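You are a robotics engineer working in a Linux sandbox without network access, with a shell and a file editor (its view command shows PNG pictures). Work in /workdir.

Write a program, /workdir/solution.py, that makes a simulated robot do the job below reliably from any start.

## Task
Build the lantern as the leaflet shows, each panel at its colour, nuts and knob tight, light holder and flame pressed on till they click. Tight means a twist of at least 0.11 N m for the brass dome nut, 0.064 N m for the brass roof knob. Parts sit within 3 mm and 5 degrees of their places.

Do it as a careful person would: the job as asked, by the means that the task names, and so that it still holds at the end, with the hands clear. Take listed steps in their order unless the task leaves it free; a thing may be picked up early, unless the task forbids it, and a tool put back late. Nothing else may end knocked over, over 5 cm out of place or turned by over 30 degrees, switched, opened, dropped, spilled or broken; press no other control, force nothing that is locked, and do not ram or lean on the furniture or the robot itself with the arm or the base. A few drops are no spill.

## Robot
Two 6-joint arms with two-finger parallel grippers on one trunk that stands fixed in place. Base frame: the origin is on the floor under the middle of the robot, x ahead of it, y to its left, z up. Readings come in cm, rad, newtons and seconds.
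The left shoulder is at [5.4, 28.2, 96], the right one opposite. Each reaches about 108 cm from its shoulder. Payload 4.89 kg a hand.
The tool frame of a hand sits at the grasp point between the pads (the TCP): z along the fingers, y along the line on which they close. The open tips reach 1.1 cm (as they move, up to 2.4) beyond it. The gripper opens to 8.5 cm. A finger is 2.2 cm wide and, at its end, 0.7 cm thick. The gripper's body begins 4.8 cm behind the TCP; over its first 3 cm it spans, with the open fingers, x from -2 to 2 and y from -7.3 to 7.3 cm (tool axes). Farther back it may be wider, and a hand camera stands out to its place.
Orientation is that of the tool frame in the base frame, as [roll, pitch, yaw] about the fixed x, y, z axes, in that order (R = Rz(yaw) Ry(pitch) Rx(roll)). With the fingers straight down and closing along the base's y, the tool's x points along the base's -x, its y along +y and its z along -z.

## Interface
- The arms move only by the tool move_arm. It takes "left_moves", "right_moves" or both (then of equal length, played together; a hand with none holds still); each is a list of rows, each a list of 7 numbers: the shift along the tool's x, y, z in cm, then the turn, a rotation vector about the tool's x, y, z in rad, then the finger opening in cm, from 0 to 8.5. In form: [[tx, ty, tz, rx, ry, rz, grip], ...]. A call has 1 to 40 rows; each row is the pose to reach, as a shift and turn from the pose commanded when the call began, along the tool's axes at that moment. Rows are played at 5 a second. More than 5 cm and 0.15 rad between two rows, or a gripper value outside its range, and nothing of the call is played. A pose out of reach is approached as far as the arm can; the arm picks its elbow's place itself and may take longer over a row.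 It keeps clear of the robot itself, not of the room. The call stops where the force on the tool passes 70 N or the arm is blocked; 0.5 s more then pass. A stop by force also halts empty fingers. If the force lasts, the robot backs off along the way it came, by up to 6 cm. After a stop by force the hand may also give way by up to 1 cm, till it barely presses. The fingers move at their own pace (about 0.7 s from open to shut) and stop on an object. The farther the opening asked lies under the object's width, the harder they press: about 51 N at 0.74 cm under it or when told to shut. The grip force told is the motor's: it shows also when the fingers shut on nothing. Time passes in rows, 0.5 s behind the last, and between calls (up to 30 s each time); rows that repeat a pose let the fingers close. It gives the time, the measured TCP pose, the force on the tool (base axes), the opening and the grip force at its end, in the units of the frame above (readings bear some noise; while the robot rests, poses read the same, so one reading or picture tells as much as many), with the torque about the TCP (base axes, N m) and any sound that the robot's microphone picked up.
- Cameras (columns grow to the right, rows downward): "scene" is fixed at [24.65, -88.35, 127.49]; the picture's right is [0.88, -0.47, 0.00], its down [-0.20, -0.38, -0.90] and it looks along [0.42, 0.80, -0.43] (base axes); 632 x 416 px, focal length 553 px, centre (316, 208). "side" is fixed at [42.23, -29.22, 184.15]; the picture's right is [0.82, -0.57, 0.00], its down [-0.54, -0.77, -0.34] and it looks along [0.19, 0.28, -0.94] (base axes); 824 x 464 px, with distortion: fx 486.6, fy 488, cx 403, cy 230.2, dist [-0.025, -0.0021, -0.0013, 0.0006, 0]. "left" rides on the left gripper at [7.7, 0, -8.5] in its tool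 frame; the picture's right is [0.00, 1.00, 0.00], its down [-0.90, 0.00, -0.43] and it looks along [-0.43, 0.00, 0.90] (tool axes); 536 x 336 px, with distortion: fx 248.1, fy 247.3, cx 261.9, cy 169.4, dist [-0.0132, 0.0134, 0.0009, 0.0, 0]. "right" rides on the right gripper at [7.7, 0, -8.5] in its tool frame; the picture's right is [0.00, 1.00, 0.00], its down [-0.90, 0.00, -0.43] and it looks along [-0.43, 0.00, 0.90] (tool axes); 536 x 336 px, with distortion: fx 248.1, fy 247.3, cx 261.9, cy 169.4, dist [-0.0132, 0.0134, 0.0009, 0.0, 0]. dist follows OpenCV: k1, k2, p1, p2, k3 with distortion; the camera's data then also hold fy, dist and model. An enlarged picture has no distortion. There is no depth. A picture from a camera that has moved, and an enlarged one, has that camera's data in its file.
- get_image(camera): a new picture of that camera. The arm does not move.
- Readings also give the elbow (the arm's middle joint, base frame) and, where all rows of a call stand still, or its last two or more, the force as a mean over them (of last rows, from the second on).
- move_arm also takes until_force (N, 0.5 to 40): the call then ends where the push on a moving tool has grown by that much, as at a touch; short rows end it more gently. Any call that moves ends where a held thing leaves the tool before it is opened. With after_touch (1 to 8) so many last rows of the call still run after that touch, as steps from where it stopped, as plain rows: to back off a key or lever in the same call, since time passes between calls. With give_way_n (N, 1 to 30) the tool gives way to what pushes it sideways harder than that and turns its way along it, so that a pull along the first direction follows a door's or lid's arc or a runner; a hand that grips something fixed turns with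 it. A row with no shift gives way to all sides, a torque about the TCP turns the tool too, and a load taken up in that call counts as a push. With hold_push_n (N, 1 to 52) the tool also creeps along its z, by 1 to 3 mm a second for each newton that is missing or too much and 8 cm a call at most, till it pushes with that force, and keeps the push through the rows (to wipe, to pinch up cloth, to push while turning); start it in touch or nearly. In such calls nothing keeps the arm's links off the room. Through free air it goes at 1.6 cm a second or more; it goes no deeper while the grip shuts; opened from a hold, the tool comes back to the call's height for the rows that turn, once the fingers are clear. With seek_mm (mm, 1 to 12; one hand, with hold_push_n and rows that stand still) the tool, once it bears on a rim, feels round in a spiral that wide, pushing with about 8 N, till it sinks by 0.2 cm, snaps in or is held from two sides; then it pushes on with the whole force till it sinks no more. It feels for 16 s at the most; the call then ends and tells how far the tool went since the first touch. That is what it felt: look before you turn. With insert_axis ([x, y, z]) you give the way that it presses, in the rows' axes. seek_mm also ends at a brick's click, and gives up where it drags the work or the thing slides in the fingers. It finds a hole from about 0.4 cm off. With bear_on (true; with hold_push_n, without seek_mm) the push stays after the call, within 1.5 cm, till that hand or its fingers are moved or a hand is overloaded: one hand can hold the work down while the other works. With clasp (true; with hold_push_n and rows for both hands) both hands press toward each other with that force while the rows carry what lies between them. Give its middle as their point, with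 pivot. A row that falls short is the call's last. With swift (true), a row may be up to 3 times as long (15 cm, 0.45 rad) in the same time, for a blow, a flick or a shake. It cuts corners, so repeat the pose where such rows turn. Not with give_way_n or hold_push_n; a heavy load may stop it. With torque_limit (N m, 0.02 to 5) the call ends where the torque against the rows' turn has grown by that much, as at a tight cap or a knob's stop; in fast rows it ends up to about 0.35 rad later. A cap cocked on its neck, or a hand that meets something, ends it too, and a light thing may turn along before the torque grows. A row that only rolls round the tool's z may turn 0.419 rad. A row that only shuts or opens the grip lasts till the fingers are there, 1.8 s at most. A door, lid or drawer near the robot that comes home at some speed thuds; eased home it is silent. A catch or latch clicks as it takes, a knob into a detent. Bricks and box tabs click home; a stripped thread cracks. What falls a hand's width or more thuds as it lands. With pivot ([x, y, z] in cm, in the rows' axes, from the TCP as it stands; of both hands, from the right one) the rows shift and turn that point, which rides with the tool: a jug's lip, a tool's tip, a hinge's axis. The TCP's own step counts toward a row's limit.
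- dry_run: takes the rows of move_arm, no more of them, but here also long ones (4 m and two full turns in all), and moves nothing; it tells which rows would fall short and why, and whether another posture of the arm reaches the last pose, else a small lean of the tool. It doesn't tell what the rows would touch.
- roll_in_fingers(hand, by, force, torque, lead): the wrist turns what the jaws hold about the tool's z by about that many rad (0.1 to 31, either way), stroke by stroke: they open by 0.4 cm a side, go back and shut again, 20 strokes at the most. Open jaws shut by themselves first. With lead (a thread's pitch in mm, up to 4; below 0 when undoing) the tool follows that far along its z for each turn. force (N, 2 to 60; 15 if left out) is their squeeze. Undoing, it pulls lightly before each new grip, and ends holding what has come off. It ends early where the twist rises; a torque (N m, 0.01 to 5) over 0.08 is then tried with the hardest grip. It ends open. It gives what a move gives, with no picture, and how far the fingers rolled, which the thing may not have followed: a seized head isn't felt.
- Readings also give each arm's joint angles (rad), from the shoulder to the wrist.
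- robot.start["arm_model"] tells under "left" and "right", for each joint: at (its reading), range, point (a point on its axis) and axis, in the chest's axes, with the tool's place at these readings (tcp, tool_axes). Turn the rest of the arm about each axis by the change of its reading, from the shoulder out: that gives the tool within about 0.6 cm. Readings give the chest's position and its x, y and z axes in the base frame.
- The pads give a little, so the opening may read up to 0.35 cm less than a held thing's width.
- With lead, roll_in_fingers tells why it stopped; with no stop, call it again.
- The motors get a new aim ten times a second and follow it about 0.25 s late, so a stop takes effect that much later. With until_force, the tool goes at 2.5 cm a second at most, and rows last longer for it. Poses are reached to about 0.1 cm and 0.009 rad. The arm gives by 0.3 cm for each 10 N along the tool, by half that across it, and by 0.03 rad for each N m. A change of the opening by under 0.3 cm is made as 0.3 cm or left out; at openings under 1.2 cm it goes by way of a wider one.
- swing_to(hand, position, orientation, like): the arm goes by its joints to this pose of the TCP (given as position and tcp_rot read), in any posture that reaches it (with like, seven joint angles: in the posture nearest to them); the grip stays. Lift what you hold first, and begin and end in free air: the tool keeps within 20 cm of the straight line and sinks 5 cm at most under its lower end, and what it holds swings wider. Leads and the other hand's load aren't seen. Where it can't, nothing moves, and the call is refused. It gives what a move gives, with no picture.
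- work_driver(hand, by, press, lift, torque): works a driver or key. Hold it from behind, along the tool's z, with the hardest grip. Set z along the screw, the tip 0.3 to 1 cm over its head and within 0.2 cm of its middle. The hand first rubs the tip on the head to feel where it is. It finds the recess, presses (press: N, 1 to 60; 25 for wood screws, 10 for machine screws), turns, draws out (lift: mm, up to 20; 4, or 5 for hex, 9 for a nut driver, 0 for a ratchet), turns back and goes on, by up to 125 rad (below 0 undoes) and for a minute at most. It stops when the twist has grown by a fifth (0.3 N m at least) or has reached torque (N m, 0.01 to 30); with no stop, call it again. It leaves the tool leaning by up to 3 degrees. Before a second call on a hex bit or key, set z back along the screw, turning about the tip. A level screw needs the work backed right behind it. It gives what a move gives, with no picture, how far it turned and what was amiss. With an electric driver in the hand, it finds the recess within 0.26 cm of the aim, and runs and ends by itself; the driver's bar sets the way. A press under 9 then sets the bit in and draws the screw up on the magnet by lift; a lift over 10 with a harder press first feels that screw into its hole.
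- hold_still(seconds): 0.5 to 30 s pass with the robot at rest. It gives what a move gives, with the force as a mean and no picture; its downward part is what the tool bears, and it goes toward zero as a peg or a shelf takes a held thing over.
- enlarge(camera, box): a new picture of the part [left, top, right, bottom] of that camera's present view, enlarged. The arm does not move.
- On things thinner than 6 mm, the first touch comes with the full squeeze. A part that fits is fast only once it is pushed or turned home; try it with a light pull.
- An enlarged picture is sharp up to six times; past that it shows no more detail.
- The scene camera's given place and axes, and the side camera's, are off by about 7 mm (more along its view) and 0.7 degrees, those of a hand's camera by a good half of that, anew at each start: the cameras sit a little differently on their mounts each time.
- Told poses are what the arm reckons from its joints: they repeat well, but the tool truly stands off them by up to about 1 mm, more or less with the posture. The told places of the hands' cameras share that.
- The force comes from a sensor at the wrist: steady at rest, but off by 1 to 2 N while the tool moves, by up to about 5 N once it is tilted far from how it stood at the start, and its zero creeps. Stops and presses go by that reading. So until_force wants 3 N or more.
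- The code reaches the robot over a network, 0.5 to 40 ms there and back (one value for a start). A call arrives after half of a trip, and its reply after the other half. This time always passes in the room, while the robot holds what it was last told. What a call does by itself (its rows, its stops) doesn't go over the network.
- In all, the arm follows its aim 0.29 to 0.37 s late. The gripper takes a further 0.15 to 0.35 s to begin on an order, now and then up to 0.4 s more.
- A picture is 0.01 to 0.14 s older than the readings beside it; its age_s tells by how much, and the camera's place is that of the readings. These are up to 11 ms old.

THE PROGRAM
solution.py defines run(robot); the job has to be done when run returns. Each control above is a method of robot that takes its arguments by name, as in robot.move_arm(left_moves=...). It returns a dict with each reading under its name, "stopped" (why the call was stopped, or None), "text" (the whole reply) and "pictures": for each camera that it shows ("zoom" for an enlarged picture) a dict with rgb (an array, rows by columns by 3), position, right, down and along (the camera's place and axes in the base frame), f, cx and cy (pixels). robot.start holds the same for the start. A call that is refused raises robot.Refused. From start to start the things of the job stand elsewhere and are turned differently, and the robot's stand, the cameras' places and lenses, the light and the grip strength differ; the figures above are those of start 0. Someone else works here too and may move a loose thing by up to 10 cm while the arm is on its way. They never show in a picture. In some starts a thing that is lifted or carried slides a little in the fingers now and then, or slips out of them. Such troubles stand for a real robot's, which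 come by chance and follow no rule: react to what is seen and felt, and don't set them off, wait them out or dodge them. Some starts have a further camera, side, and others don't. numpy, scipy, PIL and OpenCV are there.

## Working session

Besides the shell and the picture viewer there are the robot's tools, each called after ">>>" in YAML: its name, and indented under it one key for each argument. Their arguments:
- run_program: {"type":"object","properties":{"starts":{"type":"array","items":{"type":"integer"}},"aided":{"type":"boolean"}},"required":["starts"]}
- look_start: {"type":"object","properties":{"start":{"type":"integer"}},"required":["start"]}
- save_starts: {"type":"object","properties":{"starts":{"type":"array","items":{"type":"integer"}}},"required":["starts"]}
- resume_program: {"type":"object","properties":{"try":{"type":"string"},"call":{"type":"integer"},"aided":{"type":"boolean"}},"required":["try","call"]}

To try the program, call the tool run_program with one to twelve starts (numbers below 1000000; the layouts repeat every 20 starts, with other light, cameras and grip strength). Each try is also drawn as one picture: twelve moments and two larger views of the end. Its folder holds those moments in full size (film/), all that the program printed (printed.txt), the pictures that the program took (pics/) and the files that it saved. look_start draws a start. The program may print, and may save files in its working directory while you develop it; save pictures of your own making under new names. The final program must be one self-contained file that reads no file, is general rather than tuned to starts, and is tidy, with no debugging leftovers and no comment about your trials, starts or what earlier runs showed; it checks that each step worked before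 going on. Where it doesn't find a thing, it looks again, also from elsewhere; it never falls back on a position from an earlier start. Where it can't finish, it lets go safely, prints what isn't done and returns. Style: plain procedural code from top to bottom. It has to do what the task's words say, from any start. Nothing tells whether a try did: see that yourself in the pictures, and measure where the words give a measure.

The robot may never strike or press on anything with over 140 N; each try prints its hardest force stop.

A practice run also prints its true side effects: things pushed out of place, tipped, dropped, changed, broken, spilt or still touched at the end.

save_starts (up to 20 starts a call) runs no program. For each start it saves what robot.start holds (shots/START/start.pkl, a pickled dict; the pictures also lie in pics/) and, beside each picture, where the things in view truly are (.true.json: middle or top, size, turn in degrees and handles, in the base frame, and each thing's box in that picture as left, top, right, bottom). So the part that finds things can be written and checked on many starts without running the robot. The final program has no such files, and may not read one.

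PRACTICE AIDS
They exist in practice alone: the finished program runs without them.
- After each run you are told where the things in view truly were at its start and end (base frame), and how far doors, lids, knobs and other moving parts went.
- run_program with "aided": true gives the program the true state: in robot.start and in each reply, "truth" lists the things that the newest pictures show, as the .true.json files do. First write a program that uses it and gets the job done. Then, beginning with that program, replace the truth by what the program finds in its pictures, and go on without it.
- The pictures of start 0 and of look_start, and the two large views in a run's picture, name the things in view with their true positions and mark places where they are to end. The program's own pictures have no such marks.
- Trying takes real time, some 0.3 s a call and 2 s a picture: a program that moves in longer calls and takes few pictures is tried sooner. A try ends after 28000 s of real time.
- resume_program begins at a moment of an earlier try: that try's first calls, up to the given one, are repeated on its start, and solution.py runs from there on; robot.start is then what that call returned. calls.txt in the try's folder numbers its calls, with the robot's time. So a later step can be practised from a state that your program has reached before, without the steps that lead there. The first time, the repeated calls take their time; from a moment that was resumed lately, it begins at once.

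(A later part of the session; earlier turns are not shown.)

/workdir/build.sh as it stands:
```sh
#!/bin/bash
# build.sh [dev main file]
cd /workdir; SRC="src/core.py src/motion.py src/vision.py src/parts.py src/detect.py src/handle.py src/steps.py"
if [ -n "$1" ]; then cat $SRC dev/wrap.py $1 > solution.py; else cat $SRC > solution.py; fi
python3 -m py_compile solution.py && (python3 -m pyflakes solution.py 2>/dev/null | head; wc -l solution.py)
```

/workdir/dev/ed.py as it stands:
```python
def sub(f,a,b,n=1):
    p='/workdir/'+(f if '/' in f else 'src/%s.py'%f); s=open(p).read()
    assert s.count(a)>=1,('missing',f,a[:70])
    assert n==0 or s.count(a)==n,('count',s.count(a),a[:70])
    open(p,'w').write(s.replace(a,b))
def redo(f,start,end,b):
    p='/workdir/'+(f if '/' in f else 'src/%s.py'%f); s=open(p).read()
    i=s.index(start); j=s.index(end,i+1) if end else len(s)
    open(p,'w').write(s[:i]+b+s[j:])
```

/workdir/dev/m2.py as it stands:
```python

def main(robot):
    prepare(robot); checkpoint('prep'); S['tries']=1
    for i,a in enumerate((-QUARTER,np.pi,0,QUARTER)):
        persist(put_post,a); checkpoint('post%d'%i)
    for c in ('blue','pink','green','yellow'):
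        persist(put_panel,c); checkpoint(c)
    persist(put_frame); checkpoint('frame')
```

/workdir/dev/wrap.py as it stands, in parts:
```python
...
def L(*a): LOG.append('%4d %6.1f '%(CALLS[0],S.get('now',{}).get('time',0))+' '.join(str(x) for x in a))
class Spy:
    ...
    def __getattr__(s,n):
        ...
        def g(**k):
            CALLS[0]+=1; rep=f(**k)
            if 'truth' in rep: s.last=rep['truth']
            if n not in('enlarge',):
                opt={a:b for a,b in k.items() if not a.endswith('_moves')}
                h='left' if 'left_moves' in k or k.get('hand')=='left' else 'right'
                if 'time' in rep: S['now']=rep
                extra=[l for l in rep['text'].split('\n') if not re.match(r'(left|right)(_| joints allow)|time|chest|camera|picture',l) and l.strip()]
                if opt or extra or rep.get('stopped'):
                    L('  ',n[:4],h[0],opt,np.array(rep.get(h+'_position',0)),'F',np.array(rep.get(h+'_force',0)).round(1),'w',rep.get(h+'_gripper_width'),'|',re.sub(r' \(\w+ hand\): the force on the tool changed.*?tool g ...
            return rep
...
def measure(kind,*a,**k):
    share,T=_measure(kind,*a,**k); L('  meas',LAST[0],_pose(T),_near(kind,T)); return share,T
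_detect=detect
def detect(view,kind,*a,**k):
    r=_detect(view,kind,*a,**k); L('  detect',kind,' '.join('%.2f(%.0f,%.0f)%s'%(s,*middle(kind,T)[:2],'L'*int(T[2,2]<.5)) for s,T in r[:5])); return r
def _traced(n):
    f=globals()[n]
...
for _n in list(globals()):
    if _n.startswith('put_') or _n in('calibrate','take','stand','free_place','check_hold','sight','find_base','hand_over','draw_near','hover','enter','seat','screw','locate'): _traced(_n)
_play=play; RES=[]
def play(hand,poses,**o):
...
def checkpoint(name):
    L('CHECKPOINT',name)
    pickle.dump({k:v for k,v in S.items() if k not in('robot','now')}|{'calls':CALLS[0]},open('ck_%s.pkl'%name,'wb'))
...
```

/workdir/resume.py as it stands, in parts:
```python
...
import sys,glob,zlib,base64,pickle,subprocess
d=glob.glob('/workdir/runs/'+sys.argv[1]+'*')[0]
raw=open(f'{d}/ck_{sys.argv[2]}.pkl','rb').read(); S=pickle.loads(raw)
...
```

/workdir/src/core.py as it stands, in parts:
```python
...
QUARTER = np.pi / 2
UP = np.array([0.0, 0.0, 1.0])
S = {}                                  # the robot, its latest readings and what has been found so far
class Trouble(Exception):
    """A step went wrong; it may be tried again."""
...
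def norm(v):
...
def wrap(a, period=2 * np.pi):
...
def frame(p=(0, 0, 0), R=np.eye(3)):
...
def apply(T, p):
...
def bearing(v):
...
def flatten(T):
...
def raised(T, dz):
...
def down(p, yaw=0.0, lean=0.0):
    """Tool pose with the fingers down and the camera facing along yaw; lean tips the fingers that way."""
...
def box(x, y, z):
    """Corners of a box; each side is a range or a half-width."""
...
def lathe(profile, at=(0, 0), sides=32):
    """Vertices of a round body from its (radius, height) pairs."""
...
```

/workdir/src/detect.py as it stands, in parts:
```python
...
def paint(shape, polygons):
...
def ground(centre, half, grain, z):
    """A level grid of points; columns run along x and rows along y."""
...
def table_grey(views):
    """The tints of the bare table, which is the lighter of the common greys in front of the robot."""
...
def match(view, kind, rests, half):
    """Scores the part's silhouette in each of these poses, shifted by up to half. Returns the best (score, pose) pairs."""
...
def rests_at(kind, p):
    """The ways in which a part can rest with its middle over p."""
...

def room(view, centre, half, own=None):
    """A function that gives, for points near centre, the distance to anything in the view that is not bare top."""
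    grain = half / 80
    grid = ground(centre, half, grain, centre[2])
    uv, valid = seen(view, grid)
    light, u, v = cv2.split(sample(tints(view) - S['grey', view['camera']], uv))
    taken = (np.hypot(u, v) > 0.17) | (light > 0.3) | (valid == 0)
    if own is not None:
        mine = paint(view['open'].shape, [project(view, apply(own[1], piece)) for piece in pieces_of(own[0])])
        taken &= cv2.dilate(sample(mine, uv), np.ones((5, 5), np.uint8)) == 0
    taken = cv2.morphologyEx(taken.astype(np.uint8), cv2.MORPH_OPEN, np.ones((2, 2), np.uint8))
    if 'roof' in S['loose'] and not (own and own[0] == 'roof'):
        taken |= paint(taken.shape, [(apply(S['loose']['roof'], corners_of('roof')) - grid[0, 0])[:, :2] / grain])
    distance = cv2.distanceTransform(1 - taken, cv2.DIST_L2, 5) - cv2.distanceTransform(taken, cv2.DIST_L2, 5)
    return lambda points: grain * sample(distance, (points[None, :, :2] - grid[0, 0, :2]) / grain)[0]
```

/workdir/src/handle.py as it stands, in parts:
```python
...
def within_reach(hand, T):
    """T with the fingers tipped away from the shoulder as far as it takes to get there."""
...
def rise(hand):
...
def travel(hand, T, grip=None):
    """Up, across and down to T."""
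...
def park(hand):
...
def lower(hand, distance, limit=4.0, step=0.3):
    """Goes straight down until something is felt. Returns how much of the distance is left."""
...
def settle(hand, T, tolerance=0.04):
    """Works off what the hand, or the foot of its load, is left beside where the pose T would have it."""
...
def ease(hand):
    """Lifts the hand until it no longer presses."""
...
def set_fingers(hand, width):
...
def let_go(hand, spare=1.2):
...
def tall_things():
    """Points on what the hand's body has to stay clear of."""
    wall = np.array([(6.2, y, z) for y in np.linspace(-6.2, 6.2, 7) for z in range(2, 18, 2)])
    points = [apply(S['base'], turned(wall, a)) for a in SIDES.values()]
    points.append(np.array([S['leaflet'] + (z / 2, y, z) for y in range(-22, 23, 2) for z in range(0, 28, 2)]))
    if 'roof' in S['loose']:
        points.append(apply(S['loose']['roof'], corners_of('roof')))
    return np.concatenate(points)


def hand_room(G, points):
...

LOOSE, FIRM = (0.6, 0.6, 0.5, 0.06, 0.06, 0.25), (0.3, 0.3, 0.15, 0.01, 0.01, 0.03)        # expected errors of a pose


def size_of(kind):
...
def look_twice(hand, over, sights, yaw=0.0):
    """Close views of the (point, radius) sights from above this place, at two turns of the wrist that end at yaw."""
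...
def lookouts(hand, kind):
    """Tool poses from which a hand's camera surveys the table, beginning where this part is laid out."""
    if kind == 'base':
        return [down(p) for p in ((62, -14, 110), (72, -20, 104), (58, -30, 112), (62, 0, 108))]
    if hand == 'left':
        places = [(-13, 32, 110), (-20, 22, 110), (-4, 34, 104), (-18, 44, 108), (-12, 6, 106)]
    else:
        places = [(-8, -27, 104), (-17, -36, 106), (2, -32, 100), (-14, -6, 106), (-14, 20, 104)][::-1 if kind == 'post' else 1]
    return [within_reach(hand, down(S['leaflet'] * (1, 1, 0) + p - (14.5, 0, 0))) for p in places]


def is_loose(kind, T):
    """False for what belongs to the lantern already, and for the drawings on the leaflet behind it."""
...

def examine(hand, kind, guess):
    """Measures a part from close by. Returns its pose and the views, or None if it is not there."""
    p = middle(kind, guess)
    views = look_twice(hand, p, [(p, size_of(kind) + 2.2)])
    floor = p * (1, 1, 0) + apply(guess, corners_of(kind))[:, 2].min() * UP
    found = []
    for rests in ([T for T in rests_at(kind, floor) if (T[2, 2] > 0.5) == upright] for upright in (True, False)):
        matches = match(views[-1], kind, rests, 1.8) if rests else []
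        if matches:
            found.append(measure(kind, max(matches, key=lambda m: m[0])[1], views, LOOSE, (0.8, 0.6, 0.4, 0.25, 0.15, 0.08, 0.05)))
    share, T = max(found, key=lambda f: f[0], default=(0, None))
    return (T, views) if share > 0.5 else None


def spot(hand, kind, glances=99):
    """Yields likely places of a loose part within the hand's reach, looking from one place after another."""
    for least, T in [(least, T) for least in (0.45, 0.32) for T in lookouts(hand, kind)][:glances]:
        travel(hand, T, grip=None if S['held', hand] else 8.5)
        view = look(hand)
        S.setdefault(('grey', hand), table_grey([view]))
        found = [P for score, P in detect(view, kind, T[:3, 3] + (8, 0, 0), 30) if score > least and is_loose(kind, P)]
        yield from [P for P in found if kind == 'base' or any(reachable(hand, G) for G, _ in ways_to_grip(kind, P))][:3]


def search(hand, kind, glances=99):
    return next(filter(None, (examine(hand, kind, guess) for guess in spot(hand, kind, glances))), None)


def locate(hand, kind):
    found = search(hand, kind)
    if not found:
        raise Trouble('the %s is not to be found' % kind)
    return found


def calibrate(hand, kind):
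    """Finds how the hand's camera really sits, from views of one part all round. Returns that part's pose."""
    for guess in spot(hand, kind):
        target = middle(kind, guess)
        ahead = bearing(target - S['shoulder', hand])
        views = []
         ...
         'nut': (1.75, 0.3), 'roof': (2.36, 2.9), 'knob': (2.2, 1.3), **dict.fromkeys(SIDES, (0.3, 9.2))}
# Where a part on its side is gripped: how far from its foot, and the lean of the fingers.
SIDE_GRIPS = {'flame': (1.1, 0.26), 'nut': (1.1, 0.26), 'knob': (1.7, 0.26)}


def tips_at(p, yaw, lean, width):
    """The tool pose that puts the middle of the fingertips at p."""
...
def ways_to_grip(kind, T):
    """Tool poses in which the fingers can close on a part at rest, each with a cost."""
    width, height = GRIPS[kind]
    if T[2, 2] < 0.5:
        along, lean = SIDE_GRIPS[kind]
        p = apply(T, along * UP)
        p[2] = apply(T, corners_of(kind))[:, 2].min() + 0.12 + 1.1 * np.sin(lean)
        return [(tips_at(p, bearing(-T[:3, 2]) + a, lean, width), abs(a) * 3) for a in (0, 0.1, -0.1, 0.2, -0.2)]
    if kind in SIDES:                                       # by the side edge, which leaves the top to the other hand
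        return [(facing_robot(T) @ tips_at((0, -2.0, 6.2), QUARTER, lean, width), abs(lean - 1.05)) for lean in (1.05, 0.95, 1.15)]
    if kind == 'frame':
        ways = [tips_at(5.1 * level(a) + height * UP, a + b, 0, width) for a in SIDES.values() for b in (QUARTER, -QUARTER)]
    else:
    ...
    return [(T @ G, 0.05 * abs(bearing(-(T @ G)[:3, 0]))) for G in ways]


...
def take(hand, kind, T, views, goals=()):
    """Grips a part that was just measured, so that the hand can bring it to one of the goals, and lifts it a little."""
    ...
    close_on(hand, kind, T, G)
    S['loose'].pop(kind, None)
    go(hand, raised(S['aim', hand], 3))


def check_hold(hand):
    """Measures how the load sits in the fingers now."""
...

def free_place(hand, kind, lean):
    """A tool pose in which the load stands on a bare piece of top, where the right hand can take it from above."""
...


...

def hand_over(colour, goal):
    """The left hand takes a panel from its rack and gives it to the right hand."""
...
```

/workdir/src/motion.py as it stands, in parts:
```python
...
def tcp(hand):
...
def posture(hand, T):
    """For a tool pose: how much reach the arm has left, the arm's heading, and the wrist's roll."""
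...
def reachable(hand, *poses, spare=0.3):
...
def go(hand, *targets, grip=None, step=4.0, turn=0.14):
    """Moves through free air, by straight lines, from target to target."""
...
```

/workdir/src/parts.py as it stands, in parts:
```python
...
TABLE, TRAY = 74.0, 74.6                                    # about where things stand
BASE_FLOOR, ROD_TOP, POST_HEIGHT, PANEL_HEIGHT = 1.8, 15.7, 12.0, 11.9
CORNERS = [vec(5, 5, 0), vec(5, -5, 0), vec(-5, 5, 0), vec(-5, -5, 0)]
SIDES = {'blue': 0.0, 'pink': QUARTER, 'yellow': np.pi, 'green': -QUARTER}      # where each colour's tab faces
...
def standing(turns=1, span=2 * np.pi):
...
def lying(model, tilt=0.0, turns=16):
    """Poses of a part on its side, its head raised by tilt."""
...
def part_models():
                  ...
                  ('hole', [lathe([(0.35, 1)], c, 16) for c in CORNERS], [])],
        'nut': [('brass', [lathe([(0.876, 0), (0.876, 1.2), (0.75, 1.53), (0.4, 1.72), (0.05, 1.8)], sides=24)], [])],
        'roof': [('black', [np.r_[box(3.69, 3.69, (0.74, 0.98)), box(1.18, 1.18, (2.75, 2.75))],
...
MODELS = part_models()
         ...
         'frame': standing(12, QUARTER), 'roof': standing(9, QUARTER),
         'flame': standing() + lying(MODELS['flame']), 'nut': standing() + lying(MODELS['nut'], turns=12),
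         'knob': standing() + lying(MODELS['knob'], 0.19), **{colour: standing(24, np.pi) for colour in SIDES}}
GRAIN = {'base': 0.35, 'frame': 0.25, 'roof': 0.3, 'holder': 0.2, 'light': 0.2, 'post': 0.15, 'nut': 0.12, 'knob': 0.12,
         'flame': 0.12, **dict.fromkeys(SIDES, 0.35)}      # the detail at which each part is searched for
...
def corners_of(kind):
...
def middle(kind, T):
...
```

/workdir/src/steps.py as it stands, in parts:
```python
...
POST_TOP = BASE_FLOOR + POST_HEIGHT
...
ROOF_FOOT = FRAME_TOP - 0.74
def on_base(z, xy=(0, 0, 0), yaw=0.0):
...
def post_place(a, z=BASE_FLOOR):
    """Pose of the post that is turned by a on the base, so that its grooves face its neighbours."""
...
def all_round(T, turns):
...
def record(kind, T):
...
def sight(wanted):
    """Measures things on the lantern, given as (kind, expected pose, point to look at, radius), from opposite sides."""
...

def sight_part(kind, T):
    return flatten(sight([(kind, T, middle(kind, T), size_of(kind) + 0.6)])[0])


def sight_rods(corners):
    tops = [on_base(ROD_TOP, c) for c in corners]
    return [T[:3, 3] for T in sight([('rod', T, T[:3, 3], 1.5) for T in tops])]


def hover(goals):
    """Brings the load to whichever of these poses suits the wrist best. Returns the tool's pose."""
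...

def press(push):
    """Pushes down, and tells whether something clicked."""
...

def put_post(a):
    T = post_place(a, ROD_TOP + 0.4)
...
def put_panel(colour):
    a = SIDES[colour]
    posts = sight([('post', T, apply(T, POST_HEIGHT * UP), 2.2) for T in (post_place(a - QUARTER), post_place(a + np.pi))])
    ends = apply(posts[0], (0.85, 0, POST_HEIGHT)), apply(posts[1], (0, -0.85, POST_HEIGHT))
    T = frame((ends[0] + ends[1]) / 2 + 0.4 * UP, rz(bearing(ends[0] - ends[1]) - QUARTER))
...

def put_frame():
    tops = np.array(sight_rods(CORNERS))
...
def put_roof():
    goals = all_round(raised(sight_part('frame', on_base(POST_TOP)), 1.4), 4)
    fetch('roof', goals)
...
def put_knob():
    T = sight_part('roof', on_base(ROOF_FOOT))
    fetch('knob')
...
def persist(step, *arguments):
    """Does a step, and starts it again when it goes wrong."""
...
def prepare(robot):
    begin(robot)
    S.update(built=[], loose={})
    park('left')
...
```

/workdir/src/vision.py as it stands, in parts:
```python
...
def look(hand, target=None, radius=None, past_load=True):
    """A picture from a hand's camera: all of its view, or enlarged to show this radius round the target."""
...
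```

View /tmp/a.png

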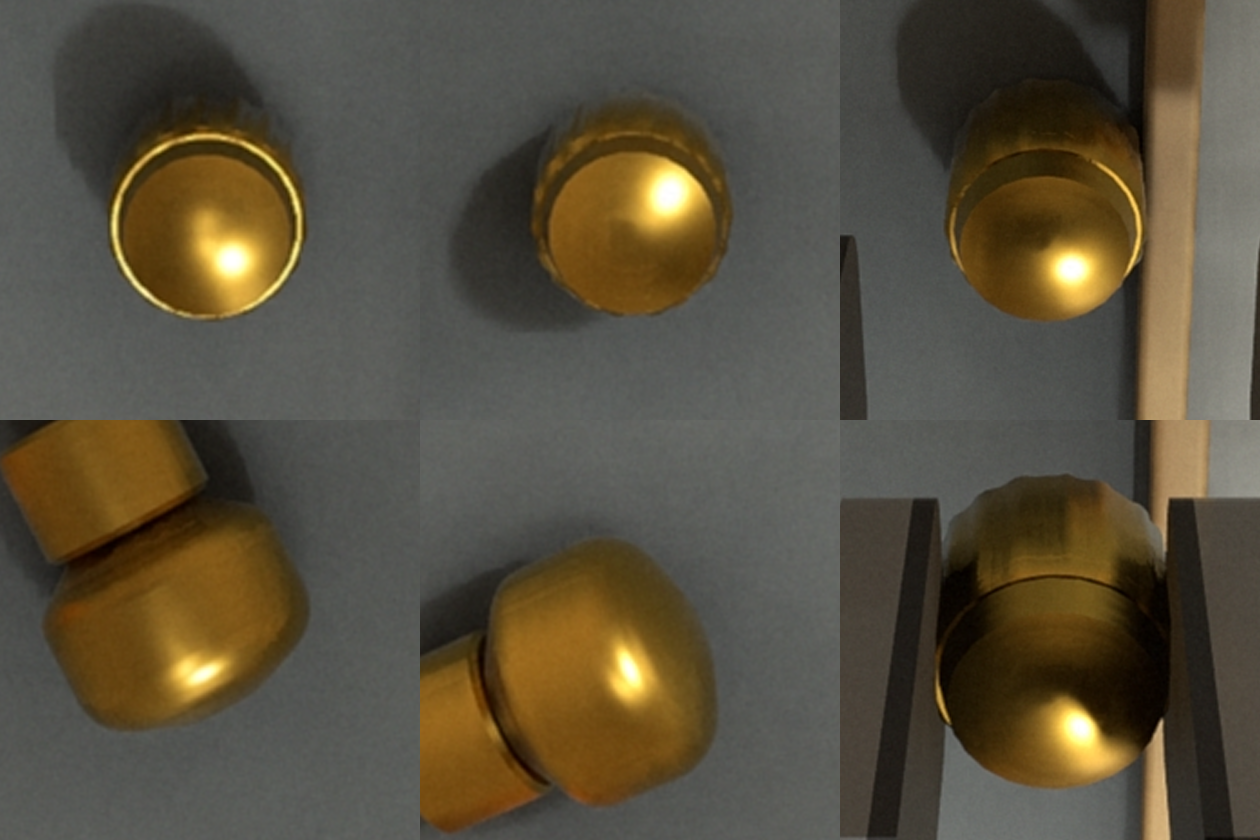

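```bash
cd /workdir && cat > /tmp/e.py <<'E'
exec(open('/workdir/dev/ed.py').read())
sub('parts',"lathe([(0.876, 0), (0.876, 1.2), (0.75, 1.53), (0.4, 1.72), (0.05, 1.8)], sides=24)","lathe([(0.876, 0), (0.876, 1.15), (0.75, 1.52), (0.4, 1.72), (0.05, 1.8)], sides=24)")
sub('parts',"'flame': standing() + lying(MODELS['flame']),","'flame': standing() + lying(MODELS['flame'], -0.1),")
sub('detect','''    if 'roof' in S['loose'] and not (own and own[0] == 'roof'):
        taken |= paint(taken.shape, [(apply(S['loose']['roof'], corners_of('roof')) - grid[0, 0])[:, :2] / grain])
''','''    unseen = S['pins'] + S['roof'] * (not own or own[0] != 'roof')              # these are too grey to show
    taken |= paint(taken.shape, [(piece - grid[0, 0])[:, :2] / grain for piece in unseen])
''')
sub('detect','''def room(view''','''def agreement(kind, T, views):
    """How well the part's silhouette at T is filled with its colour, and free of it around."""
    return float(np.mean([max([0.0] + [score for score, _ in match(view, kind, [T], GRAIN[kind] * 1.1)]) for view in views]))


def room(view''')
sub('handle','''    if 'roof' in S['loose']:
        points.append(apply(S['loose']['roof'], corners_of('roof')))
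    return np.concatenate(points)''','''    return np.concatenate(points + S['roof'])''')
redo('handle','def examine(','def locate','''def examine(hand, kind, guess):
    """Measures a part from close by. Returns its pose and the views, or None if it is not there."""
    p = middle(kind, guess)
    views = look_twice(hand, p, [(p, size_of(kind) + 2.2)])
    floor = p * (1, 1, 0) + apply(guess, corners_of(kind))[:, 2].min() * UP
    found = []
    for other in ('nut', 'knob') if kind in ('nut', 'knob') else (kind,):       # the brass parts look alike
        for upright in (True, False):
            rests = [T for T in rests_at(other, floor) if (T[2, 2] > 0.5) == upright]
            matches = match(views[-1], other, rests, 1.8) if rests else []
            if matches:
                share, T = measure(other, max(matches, key=lambda m: m[0])[1], views, LOOSE if upright else ASKEW, COARSE)
                found.append((share + agreement(other, T, views), share, other, T))
    quality, share, other, T = max(found, key=lambda f: f[0], default=(0, 0, None, None))
    return (T, views) if other == kind and share > 0.3 and quality > 0.95 else None


def survey(hand, T):
    """A wide view from this lookout. Notes where the roof lies, as the hand has to keep clear of it."""
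    travel(hand, T, grip=None if S['held', hand] else 8.5)
    view = look(hand)
    S.setdefault(('grey', hand), table_grey([view]))
    if hand == 'right' and 'leaflet' in S:
        roofs = [P for score, P in detect(view, 'roof', T[:3, 3] + (8, 0, 0), 30) if score > 0.6 and is_loose('roof', P)]
        S['roof'] = [apply(P, corners_of('roof')) for P in roofs[:1]] or S['roof']
    return view


def spot(hand, kind, glances=99):
    """Yields likely places of a loose part within the hand's reach, looking from one place after another."""
    for least in (0.45, 0.32):
        tried = []
        for T in lookouts(hand, kind):
            found = [P for score, P in detect(survey(hand, T), kind, T[:3, 3] + (8, 0, 0), 30) if score > least and is_loose(kind, P)
                     and (kind == 'base' or any(reachable(hand, G) for G, _ in ways_to_grip(kind, P)))
                     and all(norm(middle(kind, P) - p) > 1.2 for p in tried)][:3]
            tried += [middle(kind, P) for P in found]
            yield from found
            glances -= 1
            if not glances:
                return


def search(hand, kind, glances=99):
    return next(filter(None, (examine(hand, kind, guess) for guess in spot(hand, kind, glances))), None)


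''')
sub('handle','''LOOSE, FIRM = (0.6, 0.6, 0.5, 0.06, 0.06, 0.25), (0.3, 0.3, 0.15, 0.01, 0.01, 0.03)        # expected errors of a pose
''','''# Expected errors of a pose, and how far the edges are sought in each round when it is only roughly known.
FIRM, LOOSE, ASKEW = (0.3, 0.3, 0.15, 0.01, 0.01, 0.03), (0.6, 0.6, 0.5, 0.06, 0.06, 0.25), (0.6, 0.6, 0.5, 0.3, 0.3, 0.3)
COARSE = (0.8, 0.6, 0.4, 0.25, 0.15, 0.08, 0.05)
''')
sub('handle',"LOOSE, (0.8, 0.6, 0.4, 0.25, 0.15, 0.08, 0.05))","LOOSE, COARSE)")
sub('handle','''# Where a part on its side is gripped: how far from its foot, and the lean of the fingers.
SIDE_GRIPS = {'flame': (1.1, 0.26), 'nut': (1.1, 0.26), 'knob': (1.7, 0.26)}
''','''# A part on its side: how far from its foot it is gripped, and the tilt from which it rights itself when it is stood up.
SIDE_GRIPS = {'flame': (1.15, 0.08), 'nut': (1.1, 0.25), 'knob': (1.7, 0.05)}
MOST_LEAN = 1.05                        # beyond this the hand's body would touch the table
''')
sub('handle','''        along, lean = SIDE_GRIPS[kind]
        p = apply(T, along * UP)
        p[2] = apply(T, corners_of(kind))[:, 2].min() + 0.12 + 1.1 * np.sin(lean)
        return [(tips_at(p, bearing(-T[:3, 2]) + a, lean, width), abs(a) * 3) for a in (0, 0.1, -0.1, 0.2, -0.2)]
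''','''        along, slack = SIDE_GRIPS[kind]                     # leaning over its head to stand it up, or upright to move it
        lean, yaw = np.arccos(T[2, 2]) - MOST_LEAN - slack, bearing(-T[:3, 2])
        floor = apply(T, corners_of(kind))[:, 2].min()
        p = apply(T, along * UP) * (1, 1, 0) + (floor + 0.12) * UP
        ways = [(tips_at(p + 1.1 * np.sin(lean) * UP, yaw + a, lean, width), abs(a) * 3) for a in (0, 0.1, -0.1)]
        return ways + [(tips_at(p, yaw + a + b, 0, width), 0.5 + abs(a)) for a in (0, 0.2, -0.2, 0.4, -0.4) for b in (0, np.pi)]
''')
sub('handle','''    S['loose'].pop(kind, None)
''','''    if kind == 'post':
        S['pins'].append(apply(T, box(0.4, 0.4, (0, 0))))
    if kind == 'roof':
        S['roof'] = []
''')
redo('handle','def free_place(','def hand_over','''def free_place(hand, kind, turns):
    """A tool pose, with one of these orientations, that puts the load on a bare piece of top in the right hand's reach."""
    H, tall = S['held', hand][1], tall_things()
    for need in (4.0, 2.5):
        for lookout in lookouts(hand, 'space'):
            centre = lookout[:3, 3] * (1, 1, 0) + (0, 0, TRAY)
            distance = room(survey(hand, lookout), centre, 24)
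            spots = ground(centre, 16, 1.0, TRAY).reshape(-1, 3)
            spots = spots[distance(spots) > need]
            options = []
            for R in turns if len(spots) else ():
                load = apply(frame(R=R) @ H, corners_of(kind))
                G = frame(-middle(kind, frame(R=R) @ H) * (1, 1, 0) - load[:, 2].min() * UP, R)
                behind = -R[:3, 2] * (1, 1, 0)
                under = [distance(spots + d * behind) - r for d, r in ((4, 3.0), (14, 3.2)) if norm(behind) > 0.5]
                clear = np.min([distance(spots) - need, np.full(len(spots), 2.0)] + under, 0)
                options += [(c - 0.03 * norm(p - centre), frame(p) @ G, p) for p, c in zip(spots, clear) if c > 0]
            for _, G, p in sorted(options, key=lambda option: -option[0])[:600]:
                if reachable(hand, G, raised(G, 12), spare=1.0) and reachable('right', down(p + 11 * UP), spare=2.5) and \\
                        min(hand_room(G, tall) - 1.5, np.linalg.norm((tall - p)[:, :2], axis=1).min() - 5) > 0:
                    return G
    raise Trouble('there is no free place to put the %s' % kind)


def set_down(hand):
    """Puts the load on a free place: upright if the grip allows, else with its head to the robot. Returns its pose."""
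    kind, H = S['held', hand][0], check_hold(hand)
    lean = np.arccos(np.clip(-H[2, 2], -1, 1))
    if lean < 0.3:
        turns = [down((0, 0, 0), a)[:3, :3] for a in (0, QUARTER, -QUARTER)]
    elif lean < MOST_LEAN + SIDE_GRIPS[kind][1] + 0.12 and H[0, 2] > 0:
        turns = [down((0, 0, 0), np.pi + a, -min(lean, MOST_LEAN))[:3, :3] for a in np.r_[0.5:1.6:0.2, -0.5:-1.6:-0.2]]
    else:
        turns = [down((0, 0, 0), a, np.sign(H[0, 2]) * (lean - QUARTER) * (lean < 1.4))[:3, :3]
                 for a in ((0, 0.5, -0.5) if H[0, 2] > 0 else (2.0, -2.0))]
    G = free_place(hand, kind, turns)
    travel(hand, raised(G, 1.5))
    H = check_hold(hand)
    if lower(hand, 2.8, 3.0, 0.2) < 0.1:
        raise Trouble('there is nothing under the %s' % kind)
    place = tcp(hand) @ H
    let_go(hand)
    go(hand, raised(S['aim', hand] @ frame((0, 0, -3.5)), 0.5))
    return place


def fetch(kind, goals=()):
    """Gets a part into the right hand, upright. Posts beyond its reach are brought by the left hand."""
    found = None
    for _ in range(6):
        if S['held', 'right'] and S['held', 'right'][1][2, 2] < -0.9:
            return
        if S['held', 'right']:
            found = examine('right', kind, set_down('right'))
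        found = found or search('right', kind, 1 if kind == 'post' else 99)
        if kind == 'post' and not found:
            park('right')
            if not S['held', 'left']:
                take('left', kind, *locate('left', kind))
            place = set_down('left')
            park('left')
            found = examine('right', kind, place) or search('right', kind)
        if not found:
            raise Trouble('the %s is not to be found' % kind)
        take('right', kind, *found, goals if found[0][2, 2] > 0.5 else ())
    raise Trouble('the %s will not stand up' % kind)


''')
redo('handle',"    if hand == 'left':\n        places = [(-13","    return [within_reach(hand, down(S['leaflet']",'''    if kind == 'space':
        places = [(-12, 6, 106), (-16, 20, 108)] if hand == 'left' else [(-14, -30, 106), (-10, -48, 106), (-14, 4, 106)]
    elif hand == 'left':
        places = [(-13, 32, 110), (-20, 22, 110), (-4, 34, 104), (-18, 44, 108), (-12, 6, 106)]
    else:
        places = [(-8, -27, 104), (-17, -36, 106), (2, -32, 100), (-14, -6, 106), (-14, 20, 104)][::-1 if kind == 'post' else 1]
''')
redo('steps','def sight_part','def sight_rods','''def sight_part(kind, T):
    return sight([(kind, T, middle(kind, T), size_of(kind) + 0.6)])[0]


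def sight_posts(turns):
    return sight([('post', T, apply(T, POST_HEIGHT * UP), 2.2) for T in map(post_place, turns)])


''')
redo('steps','def press(','def put_post','''def press(T):
    """Pushes the load down, harder and harder, until it clicks home at T."""
    kind, H = S['held', 'right']
    for push in (12, 22, 34, 48, 52):
        clicked = 'heard' in play('right', [S['aim', 'right']] * 10, hold_push_n=push)['text']
        if clicked:
            break
    ease('right')
    if not clicked and (tcp('right') @ H)[2, 3] > T[2, 3] + 0.12:
        raise Trouble('the %s does not click home' % kind)


def leave(kind, T):
    let_go('right')
    record(kind, T)
    rise('right')


def draw_near():
    """Slides the lantern, by the holder, as far as it takes for the right hand to reach over all four rods."""
    tops = [down(on_base(ROD_TOP + 12.5, c)[:3, 3]) for c in CORNERS]
    way = next((d for d in np.arange(0, 9, 0.5) if all(posture('right', frame((-d, 0, 0)) @ T)[0] > 0.7 for T in tops)), 9)
    if way:
        go('right', frame((-way, 0, 0)) @ S['aim', 'right'], step=0.4)
        S['base'] = frame((-way, 0, 0)) @ S['base']


def put_holder():
    S['base'] = flatten(sight_part('base', S['base']))
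    fetch('holder')
    settle('right', hover(all_round(on_base(2.8), 12)))
    lower('right', 1.4, 5.0, 0.15)
    press(on_base(BASE_FLOOR))
    draw_near()
    leave('holder', on_base(BASE_FLOOR))
    S['base'] = flatten(sight_part('base', S['base']))


def put_light():
    T = flatten(sight_part('holder', on_base(BASE_FLOOR)))
    fetch('light')
    settle('right', hover(all_round(raised(T, 1.8), 12)))
    lower('right', 1.8, 4.0, 0.2)
    leave('light', on_base(2.3))


def put_flame():
    T = flatten(sight_part('light', on_base(2.3)))
    fetch('flame')
    settle('right', hover(all_round(raised(T, 3.45), 12)))
    lower('right', 1.4, 4.0, 0.15)
    press(on_base(4.68))
    leave('flame', on_base(4.68))


''')
sub('steps',"    posts = sight([('post', T, apply(T, POST_HEIGHT * UP), 2.2) for T in (post_place(a - QUARTER), post_place(a + np.pi))])\n","    posts = sight_posts((a - QUARTER, a + np.pi))\n")
sub('steps','''def put_frame():''','''def square_posts():
    """Turns back any post that the panels have twisted, holding it by the strip of its top that is outside them."""
    for _ in range(3):
        posts = zip(SIDES.values(), sight_posts(SIDES.values()))
        twisted = [(a, T) for a, T in posts if abs(wrap(bearing(T[:3, 0]) - lantern_yaw() - a)) > 0.04]
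        if not twisted:
            return
        for a, T in twisted:
            square = frame(T[:3, 3], post_place(a)[:3, :3])
            ways = [square @ tips_at((*xy, POST_HEIGHT - 1.0), yaw + b, 0, 2.2) for xy, yaw in (((0, 1.55), QUARTER), ((-1.55, 0), 0))
                    for b in (0, np.pi)]
            G = min((G for G in ways if reachable('right', G)), key=lambda G: abs(posture('right', G)[2]))
            travel('right', raised(G, 3.5), grip=3.0)
            settle('right', raised(G, 3.5))
            if lower('right', 3.5) < 0.3:
                set_fingers('right', 2.0)
                set_fingers('right', 3.0)
            rise('right')
    raise Trouble('a post stays twisted')


def put_frame():''')
sub('steps',"raised(sight_part('frame', on_base(POST_TOP)), 1.4)","raised(flatten(sight_part('frame', on_base(POST_TOP))), 1.4)")
sub('steps',"T = sight_part('roof', on_base(ROOF_FOOT))","T = flatten(sight_part('roof', on_base(ROOF_FOOT)))")
sub('steps',"S.update(built=[], loose={})","S.update(built=[], roof=[], pins=[])")
sub('dev/wrap.py',"'stand','free_place'","'set_down','square_posts','press','free_place'")
sub('dev/wrap.py',"            if 'truth' in rep: s.last=rep['truth']\n","            if 'truth' in rep: s.last=rep['truth']\n")
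sub('dev/wrap.py',"_detect=detect\n","""_agree=agreement
def agreement(*a):
    r=_agree(*a); LOG[-1]+=' ag %.2f'%r; return r
_detect=detect
""")
sub('dev/wrap.py',"r=_detect(view,kind,*a,**k); L(","r=_detect(view,kind,*a,**k)\n    if sys._getframe(2).f_code.co_name!='survey' and sys._getframe(1).f_code.co_name!='survey': L(")
sub('dev/wrap.py',"for s,T in r[:5])); return r","for s,T in r[:5]))\n    return r")
open('/workdir/dev/m3.py','w').write('''
def main(robot):
    prepare(robot); checkpoint('prep'); S['tries']=3
    persist(put_holder); checkpoint('holder')
    persist(put_light); checkpoint('light')
    persist(put_flame); checkpoint('flame')
    for i,a in enumerate((-QUARTER,np.pi,0,QUARTER)):
        persist(put_post,a); checkpoint('post%d'%i)
    for c in ('green','pink','yellow','blue'):
        persist(put_panel,c); checkpoint(c)
    persist(square_posts)
    persist(put_frame); checkpoint('frame')
    for i in (0,3,1,2):
        persist(put_nut,CORNERS[i]); checkpoint('nut%d'%i)
    persist(put_roof); checkpoint('roof')
    persist(put_knob); checkpoint('knob')
    park('left'); park('right')
''')
E
python3 /tmp/e.py && ./build.sh dev/m3.py && cat > lg.py <<'E'
"""lg.py RUN [from to] [pattern]: condensed log"""
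import sys,glob,re
for d in sorted(glob.glob('/workdir/runs/'+sys.argv[1]+'*'),key=lambda d:int(d.split('start')[-1])):
    if '_' in sys.argv[1] and not d.endswith(sys.argv[1]): continue
    try: L=open(d+'/log.txt').read().split('\n')
    except: continue
    if len(sys.argv)>3:
        for l in L:
            m=re.match(r' *(\d+) +[\d.]+ ',l)
            if m and int(sys.argv[2])<=int(m[1])<=int(sys.argv[3]) and (re.search(sys.argv[4],l) if len(sys.argv)>4 else not re.search(r' fit #|check_hold (right|left)$| (hover|sight|enter|seat)$',l)):
                l=re.sub(r' +',' ',l).replace("{'until_force': ",'{u').replace('stopped in row ','s').replace('[ ','[').replace(' ]',']')
                print(l[:230])
    else:
        ck=[l for l in L if 'CHECKPOINT' in l]
        print(d.split('/')[-1],'last:',re.sub(' +',' ',ck[-1]) if ck else None)
        seen=set()
        for l in L:
            if '!!' in l or 'Error' in l:
                k=(l.split()[0],l.split('!!')[-1].split(' ',2)[-1])
                if k not in seen: seen.add(k); print('    ',re.sub(' +',' ',l)[:150])
E
```

```text
1433 solution.py
```

>>> run_program:
  starts: [0,1,2,6,11,19]
  aided: true

```text
start 0: the program ran to its end; ended at 489 s after 269 calls; force stops 0; side effects: none; picture: runs/013_start0/film.png
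truly, at the start (base frame, cm): lantern base middle [74.2, -12.2, 81.9], turned -93.0 degrees; grooved corner post middle [64.6, 19.3, 80.6], turned -84.0 degrees; yellow sun panel middle [75.8, 30.4, 80.5], turned -84.0 degrees; grooved corner post middle [65.2, 12.3, 80.6], turned 6.0 degrees; green leaf panel middle [62.2, 29.1, 80.5], turned -84.0 degrees; grooved corner post middle [73.5, 20.1, 80.6], turned 96.0 degrees; blue wave panel middle [82.5, 31.1, 80.5], turned -84.0 degrees; grooved corner post middle [74.2, 13.2, 80.6], turned -84.0 degrees; pink heart panel middle [69.0, 29.7, 80.5], turned -84.0 degrees; battery tea light middle [69.5, -37.5, 76.1], turned -92.0 degrees; lantern top frame middle [81.4, -33.8, 76.1], turned -92.0 degrees; lantern roof middle [81.0, -48.3, 77.0], turned -92.0 degrees; brass dome nut middle [61.2, -21.6, 74.9], turned -169.0 degrees; brass dome nut middle [62.9, -33.3, 75.5], turned -92.0 degrees; brass dome nut middle [62.7, -38.3, 75.5], turned -92.0 degrees; brass dome nut middle [67.7, -43.1, 75.5], turned -150.0 degrees
truly, at the end (base frame, cm): lantern base middle [74.1, -12.2, 81.9], turned -92.0 degrees; grooved corner post middle [64.6, 19.3, 80.6], turned -86.0 degrees; yellow sun panel middle [75.8, 30.4, 80.5], turned -84.0 degrees; grooved corner post middle [78.9, -17.4, 81.8], turned -3.0 degrees; green leaf panel middle [62.3, 29.1, 80.5], turned -84.0 degrees; grooved corner post middle [73.5, 20.1, 80.6], turned 96.0 degrees; blue wave panel middle [82.5, 31.1, 80.5], turned -84.0 degrees; grooved corner post middle [79.3, -7.4, 81.8], turned 178.0 degrees; pink heart panel middle [69.0, 29.7, 80.5], turned -84.0 degrees; battery tea light middle [74.1, -12.2, 77.9], turned -63.0 degrees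; lantern top frame middle [81.4, -33.8, 76.1], turned -92.0 degrees; lantern roof middle [81.0, -48.3, 77.0], turned -92.0 degrees; brass dome nut middle [61.2, -21.6, 74.9], turned -169.0 degrees; brass dome nut middle [62.9, -33.3, 75.5], turned -92.0 degrees; brass dome nut middle [62.7, -38.3, 75.5], turned -92.0 degrees; brass dome nut middle [67.7, -43.1, 75.5], turned -150.0 degrees
FAILED   ~~^^^^^^^^^^^^^^^^^^^^^^
  File "solution.py", line 203, in go
    raise Trouble('the %s hand did not get where it was sent' % hand)
<run_path>.Trouble: the right hand did not get where it was sent

calls 269 cpu 58 real 649

start 1: the program ran to its end; ended at 169 s after 96 calls; force stops 0; side effects: none; picture: runs/013_start1/film.png
truly, at the start (base frame, cm): lantern base middle [86.2, -17.1, 81.9], turned -100.0 degrees; grooved corner post middle [75.6, 11.5, 80.6], turned -90.0 degrees; yellow sun panel middle [87.8, 21.5, 80.5], turned -90.0 degrees; grooved corner post middle [75.6, 4.5, 80.6], turned 0.0 degrees; green leaf panel middle [74.2, 21.5, 80.5], turned -90.0 degrees; grooved corner post middle [84.6, 11.5, 80.6], turned 90.0 degrees; blue wave panel middle [94.6, 21.5, 80.5], turned -90.0 degrees; grooved corner post middle [84.6, 4.5, 80.6], turned -90.0 degrees; pink heart panel middle [81.0, 21.5, 80.5], turned -90.0 degrees; battery tea light middle [77.7, -42.8, 76.1], turned -37.0 degrees; lantern top frame middle [91.2, -37.6, 76.1], turned -95.0 degrees; lantern roof middle [90.0, -52.0, 77.0], turned -95.0 degrees; brass dome nut middle [73.2, -31.1, 75.5], turned -95.0 degrees; brass dome nut middle [72.8, -36.1, 75.5], turned -95.0 degrees; brass dome nut middle [70.7, -42.1, 75.5], turned 9.0 degrees; brass dome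 nut middle [72.0, -46.0, 75.5], turned -95.0 degrees
truly, at the end (base frame, cm): lantern base middle [84.0, -15.3, 81.9], turned -92.0 degrees; grooved corner post middle [75.6, 11.5, 80.6], turned -90.0 degrees; yellow sun panel middle [87.8, 21.5, 80.5], turned -90.0 degrees; grooved corner post middle [75.6, 4.5, 80.6], turned 0.0 degrees; green leaf panel middle [74.2, 21.5, 80.5], turned -90.0 degrees; grooved corner post middle [84.6, 11.5, 80.6], turned 90.0 degrees; blue wave panel middle [94.6, 21.5, 80.5], turned -90.0 degrees; grooved corner post middle [84.6, 4.5, 80.6], turned -90.0 degrees; pink heart panel middle [81.0, 21.5, 80.5], turned -90.0 degrees; battery tea light middle [77.7, -42.8, 76.1], turned -37.0 degrees; lantern top frame middle [91.2, -37.6, 76.1], turned -95.0 degrees; lantern roof middle [90.0, -52.0, 77.0], turned -95.0 degrees; brass dome nut middle [73.2, -31.1, 75.5], turned -95.0 degrees; brass dome nut middle [72.8, -36.1, 75.5], turned -95.0 degrees; brass dome nut middle [70.7, -42.1, 75.5], turned 9.0 degrees; brass dome nut middle [72.0, -46.0, 75.5], turned -95.0 degrees
FAILED a,**k)
           ~^^^^^^^^
  File "solution.py", line 1098, in sight
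    raise Trouble('the %s on the lantern is not to be seen' % kind)
<run_path>.Trouble: the base on the lantern is not to be seen

calls 96 cpu 15 real 219

start 2: the program ran to its end; ended at 923 s after 550 calls; force stops 0; side effects: none; picture: runs/013_start2/film.png
truly, at the start (base frame, cm): lantern base middle [76.2, -16.1, 81.9], turned -88.0 degrees; grooved corner post middle [64.5, 15.2, 80.6], turned -96.0 degrees; yellow sun panel middle [77.6, 23.9, 80.5], turned -96.0 degrees; grooved corner post middle [63.8, 8.2, 80.6], turned -6.0 degrees; green leaf panel middle [64.1, 25.3, 80.5], turned -96.0 degrees; grooved corner post middle [73.4, 14.3, 80.6], turned 84.0 degrees; blue wave panel middle [84.4, 23.3, 80.5], turned -96.0 degrees; grooved corner post middle [72.8, 7.3, 80.6], turned -96.0 degrees; pink heart panel middle [70.9, 24.6, 80.5], turned -96.0 degrees; battery tea light middle [69.2, -41.2, 76.1], turned -86.0 degrees; lantern top frame middle [80.7, -36.3, 76.1], turned -86.0 degrees; lantern roof middle [84.1, -50.9, 77.0], turned -111.0 degrees; brass dome nut middle [61.8, -32.7, 75.5], turned -86.0 degrees; brass dome nut middle [59.8, -39.3, 75.5], turned 94.0 degrees; brass dome nut middle [64.4, -40.9, 75.5], turned -114.0 degrees; brass dome nut middle [67.5, -45.9, 75.5], turned 99.0 degrees
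truly, at the end (base frame, cm): lantern base middle [76.4, -16.1, 81.9], turned -89.0 degrees; grooved corner post middle [81.2, -10.9, 81.8], turned -179.0 degrees; yellow sun panel middle [71.4, -16.1, 81.7], turned -88.0 degrees; grooved corner post middle [71.5, -21.1, 81.8], turned -2.0 degrees; green leaf panel middle [76.5, -21.1, 81.7], turned 2.0 degrees; grooved corner post middle [81.4, -21.0, 81.8], turned -178.0 degrees; blue wave panel middle [84.4, 23.2, 80.5], turned -96.0 degrees; grooved corner post middle [71.3, -11.2, 81.8], turned -89.0 degrees; pink heart panel middle [76.2, -11.1, 81.7], turned -178.0 degrees; battery tea light middle [76.4, -16.1, 77.9], turned -87.0 degrees; lantern top frame middle [80.7, -36.3, 76.1], turned -86.0 degrees; lantern roof middle [84.1, -50.9, 77.0], turned -111.0 degrees; brass dome nut middle [61.8, -32.7, 75.5], turned -86.0 degrees; brass dome nut middle [59.8, -39.3, 75.5], turned 94.0 degrees; brass dome nut middle [64.4, -40.9, 75.5], turned -114.0 degrees; brass dome nut middle [67.5, -45.9, 75.5], turned 99.0 degrees
FAILED a,**k)
           ~^^^^^^^^
  File "solution.py", line 1098, in sight
    raise Trouble('the %s on the lantern is not to be seen' % kind)
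<run_path>.Trouble: the post on the lantern is not to be seen

calls 550 cpu 52 real 1300

start 6: the program ran to its end; ended at 398 s after 242 calls; force stops 0; side effects: none; picture: runs/013_start6/film.png
truly, at the start (base frame, cm): lantern base middle [81.0, -12.5, 81.9], turned -90.0 degrees; grooved corner post middle [68.8, 18.7, 80.6], turned -90.0 degrees; yellow sun panel middle [81.1, 28.6, 80.5], turned -90.0 degrees; grooved corner post middle [68.8, 11.7, 80.6], turned 0.0 degrees; green leaf panel middle [67.5, 28.7, 80.5], turned -90.0 degrees; grooved corner post middle [77.8, 18.6, 80.6], turned 90.0 degrees; blue wave panel middle [87.9, 28.5, 80.5], turned -90.0 degrees; grooved corner post middle [77.8, 11.6, 80.6], turned -90.0 degrees; pink heart panel middle [74.3, 28.6, 80.5], turned -90.0 degrees; battery tea light middle [74.8, -37.5, 76.1], turned -90.0 degrees; lantern top frame middle [89.5, -30.1, 76.0], turned 86.0 degrees; lantern roof middle [88.8, -45.1, 77.0], turned -13.0 degrees; brass dome nut middle [68.1, -28.5, 75.5], turned -90.0 degrees; brass dome nut middle [65.9, -32.8, 75.5], turned -134.0 degrees; brass dome nut middle [68.1, -38.5, 75.5], turned -90.0 degrees; brass dome nut middle [68.1, -43.5, 75.5], turned -90.0 degrees
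truly, at the end (base frame, cm): lantern base middle [79.5, -12.5, 81.9], turned -90.0 degrees; grooved corner post middle [68.8, 18.7, 80.6], turned -90.0 degrees; yellow sun panel middle [81.1, 28.6, 80.5], turned -90.0 degrees; grooved corner post middle [68.8, 11.7, 80.6], turned 0.0 degrees; green leaf panel middle [67.5, 28.7, 80.5], turned -90.0 degrees; grooved corner post middle [77.8, 18.6, 80.6], turned 90.0 degrees; blue wave panel middle [87.9, 28.5, 80.5], turned -90.0 degrees; grooved corner post middle [77.8, 11.6, 80.6], turned -90.0 degrees; pink heart panel middle [74.3, 28.6, 80.5], turned -90.0 degrees; battery tea light middle [79.5, -12.5, 77.9], turned -30.0 degrees; lantern top frame middle [89.5, -30.1, 76.0], turned 86.0 degrees; lantern roof middle [88.8, -45.1, 77.0], turned -13.0 degrees; brass dome nut middle [68.1, -28.5, 75.5], turned -90.0 degrees; brass dome nut middle [65.9, -32.8, 75.5], turned -134.0 degrees; brass dome nut middle [68.1, -38.5, 75.5], turned -90.0 degrees; brass dome nut middle [68.1, -43.5, 75.5], turned -90.0 degrees
FAILED 11, in put_flame
    fetch('flame')
    ~~~~~^^^^^^^^^
  File "solution.py", line 1025, in fetch
    raise Trouble('the %s is not to be found' % kind)
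<run_path>.Trouble: the flame is not to be found

calls 242 cpu 53 real 489

start 11: the program ran to its end; ended at 345 s after 207 calls; force stops 0; side effects: ln tray b is still touched; picture: runs/013_start11/film.png
truly, at the start (base frame, cm): lantern base middle [72.0, -8.7, 81.9], turned -89.0 degrees; grooved corner post middle [58.9, 23.4, 80.6], turned -90.0 degrees; yellow sun panel middle [71.1, 33.4, 80.5], turned -90.0 degrees; grooved corner post middle [58.9, 16.4, 80.6], turned 0.0 degrees; green leaf panel middle [57.5, 33.4, 80.5], turned -90.0 degrees; grooved corner post middle [67.9, 23.4, 80.6], turned 90.0 degrees; blue wave panel middle [77.9, 33.4, 80.5], turned -90.0 degrees; grooved corner post middle [67.9, 16.4, 80.6], turned -90.0 degrees; pink heart panel middle [64.3, 33.4, 80.5], turned -90.0 degrees; battery tea light middle [64.0, -30.8, 76.1], turned -91.0 degrees; lantern top frame middle [75.8, -26.9, 76.1], turned -91.0 degrees; lantern roof middle [74.7, -41.9, 77.0], turned -157.0 degrees; brass dome nut middle [58.6, -19.7, 75.5], turned 59.0 degrees; brass dome nut middle [57.3, -26.7, 75.5], turned -91.0 degrees; brass dome nut middle [57.3, -31.7, 75.5], turned -91.0 degrees; brass dome nut middle [57.2, -36.7, 75.5], turned -91.0 degrees
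truly, at the end (base frame, cm): lantern base middle [71.9, -8.6, 81.9], turned -88.0 degrees; grooved corner post middle [58.9, 23.4, 80.6], turned -90.0 degrees; yellow sun panel middle [71.1, 33.4, 80.5], turned -90.0 degrees; grooved corner post middle [58.9, 16.4, 80.6], turned 0.0 degrees; green leaf panel middle [57.5, 33.4, 80.5], turned -90.0 degrees; grooved corner post middle [67.9, 23.4, 80.6], turned 90.0 degrees; blue wave panel middle [77.9, 33.4, 80.5], turned -90.0 degrees; grooved corner post middle [67.9, 16.4, 80.6], turned -90.0 degrees; pink heart panel middle [64.3, 33.4, 80.5], turned -90.0 degrees; battery tea light middle [71.9, -8.6, 77.9], turned -58.0 degrees; lantern top frame middle [75.9, -26.4, 76.1], turned -91.0 degrees; lantern roof middle [74.6, -41.4, 77.0], turned -157.0 degrees; brass dome nut middle [58.7, -19.1, 75.5], turned 58.0 degrees; brass dome nut middle [57.4, -26.1, 75.5], turned -91.0 degrees; brass dome nut middle [57.3, -31.1, 75.5], turned -91.0 degrees; brass dome nut middle [57.2, -36.1, 75.5], turned -91.0 degrees
FAILED                     ~~~~~^^^^^^^^^^^^^^^^
  File "solution.py", line 183, in play
    raise Trouble('the %s slipped out of the fingers' % kind)
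<run_path>.Trouble: the load slipped out of the fingers

calls 207 cpu 18 real 439

start 19: the program ran to its end; ended at 463 s after 273 calls; force stops 0; side effects: none; picture: runs/013_start19/film.png
truly, at the start (base frame, cm): lantern base middle [86.4, -13.0, 81.9], turned -93.0 degrees; grooved corner post middle [74.3, 19.6, 80.6], turned -87.0 degrees; yellow sun panel middle [86.0, 30.2, 80.5], turned -87.0 degrees; grooved corner post middle [74.6, 12.6, 80.6], turned 3.0 degrees; green leaf panel middle [72.4, 29.5, 80.5], turned -87.0 degrees; grooved corner post middle [83.2, 20.0, 80.6], turned 93.0 degrees; blue wave panel middle [92.8, 30.5, 80.5], turned -87.0 degrees; grooved corner post middle [83.6, 13.0, 80.6], turned -87.0 degrees; pink heart panel middle [79.2, 29.8, 80.5], turned -87.0 degrees; battery tea light middle [78.6, -36.1, 76.1], turned 1.0 degrees; lantern top frame middle [91.6, -33.5, 76.1], turned -90.0 degrees; lantern roof middle [91.6, -48.0, 77.0], turned -90.0 degrees; brass dome nut middle [68.1, -24.6, 74.9], turned 110.0 degrees; brass dome nut middle [73.2, -31.9, 75.5], turned 73.0 degrees; brass dome nut middle [71.7, -39.9, 75.5], turned -112.0 degrees; brass dome nut middle [75.2, -46.0, 75.5], turned -173.0 degrees
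truly, at the end (base frame, cm): lantern base middle [80.0, -13.1, 81.9], turned -95.0 degrees; grooved corner post middle [74.3, 19.6, 80.6], turned -87.0 degrees; yellow sun panel middle [86.0, 30.2, 80.5], turned -87.0 degrees; grooved corner post middle [74.6, 12.6, 80.6], turned 3.0 degrees; green leaf panel middle [72.4, 29.5, 80.5], turned -87.0 degrees; grooved corner post middle [83.2, 20.0, 80.6], turned 93.0 degrees; blue wave panel middle [92.8, 30.5, 80.5], turned -87.0 degrees; grooved corner post middle [83.6, 13.0, 80.6], turned -87.0 degrees; pink heart panel middle [79.2, 29.8, 80.5], turned -87.0 degrees; battery tea light middle [80.0, -13.1, 78.0], turned 24.0 degrees; lantern top frame middle [91.6, -33.5, 76.1], turned -90.0 degrees; lantern roof middle [91.6, -48.0, 77.0], turned -90.0 degrees; brass dome nut middle [68.1, -24.6, 74.9], turned 110.0 degrees; brass dome nut middle [73.2, -31.9, 75.5], turned 73.0 degrees; brass dome nut middle [71.7, -39.9, 75.5], turned -112.0 degrees; brass dome nut middle [75.2, -46.0, 75.5], turned -173.0 degrees
FAILED 11, in put_flame
    fetch('flame')
    ~~~~~^^^^^^^^^
  File "solution.py", line 1025, in fetch
    raise Trouble('the %s is not to be found' % kind)
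<run_path>.Trouble: the flame is not to be found

calls 273 cpu 62 real 573
```

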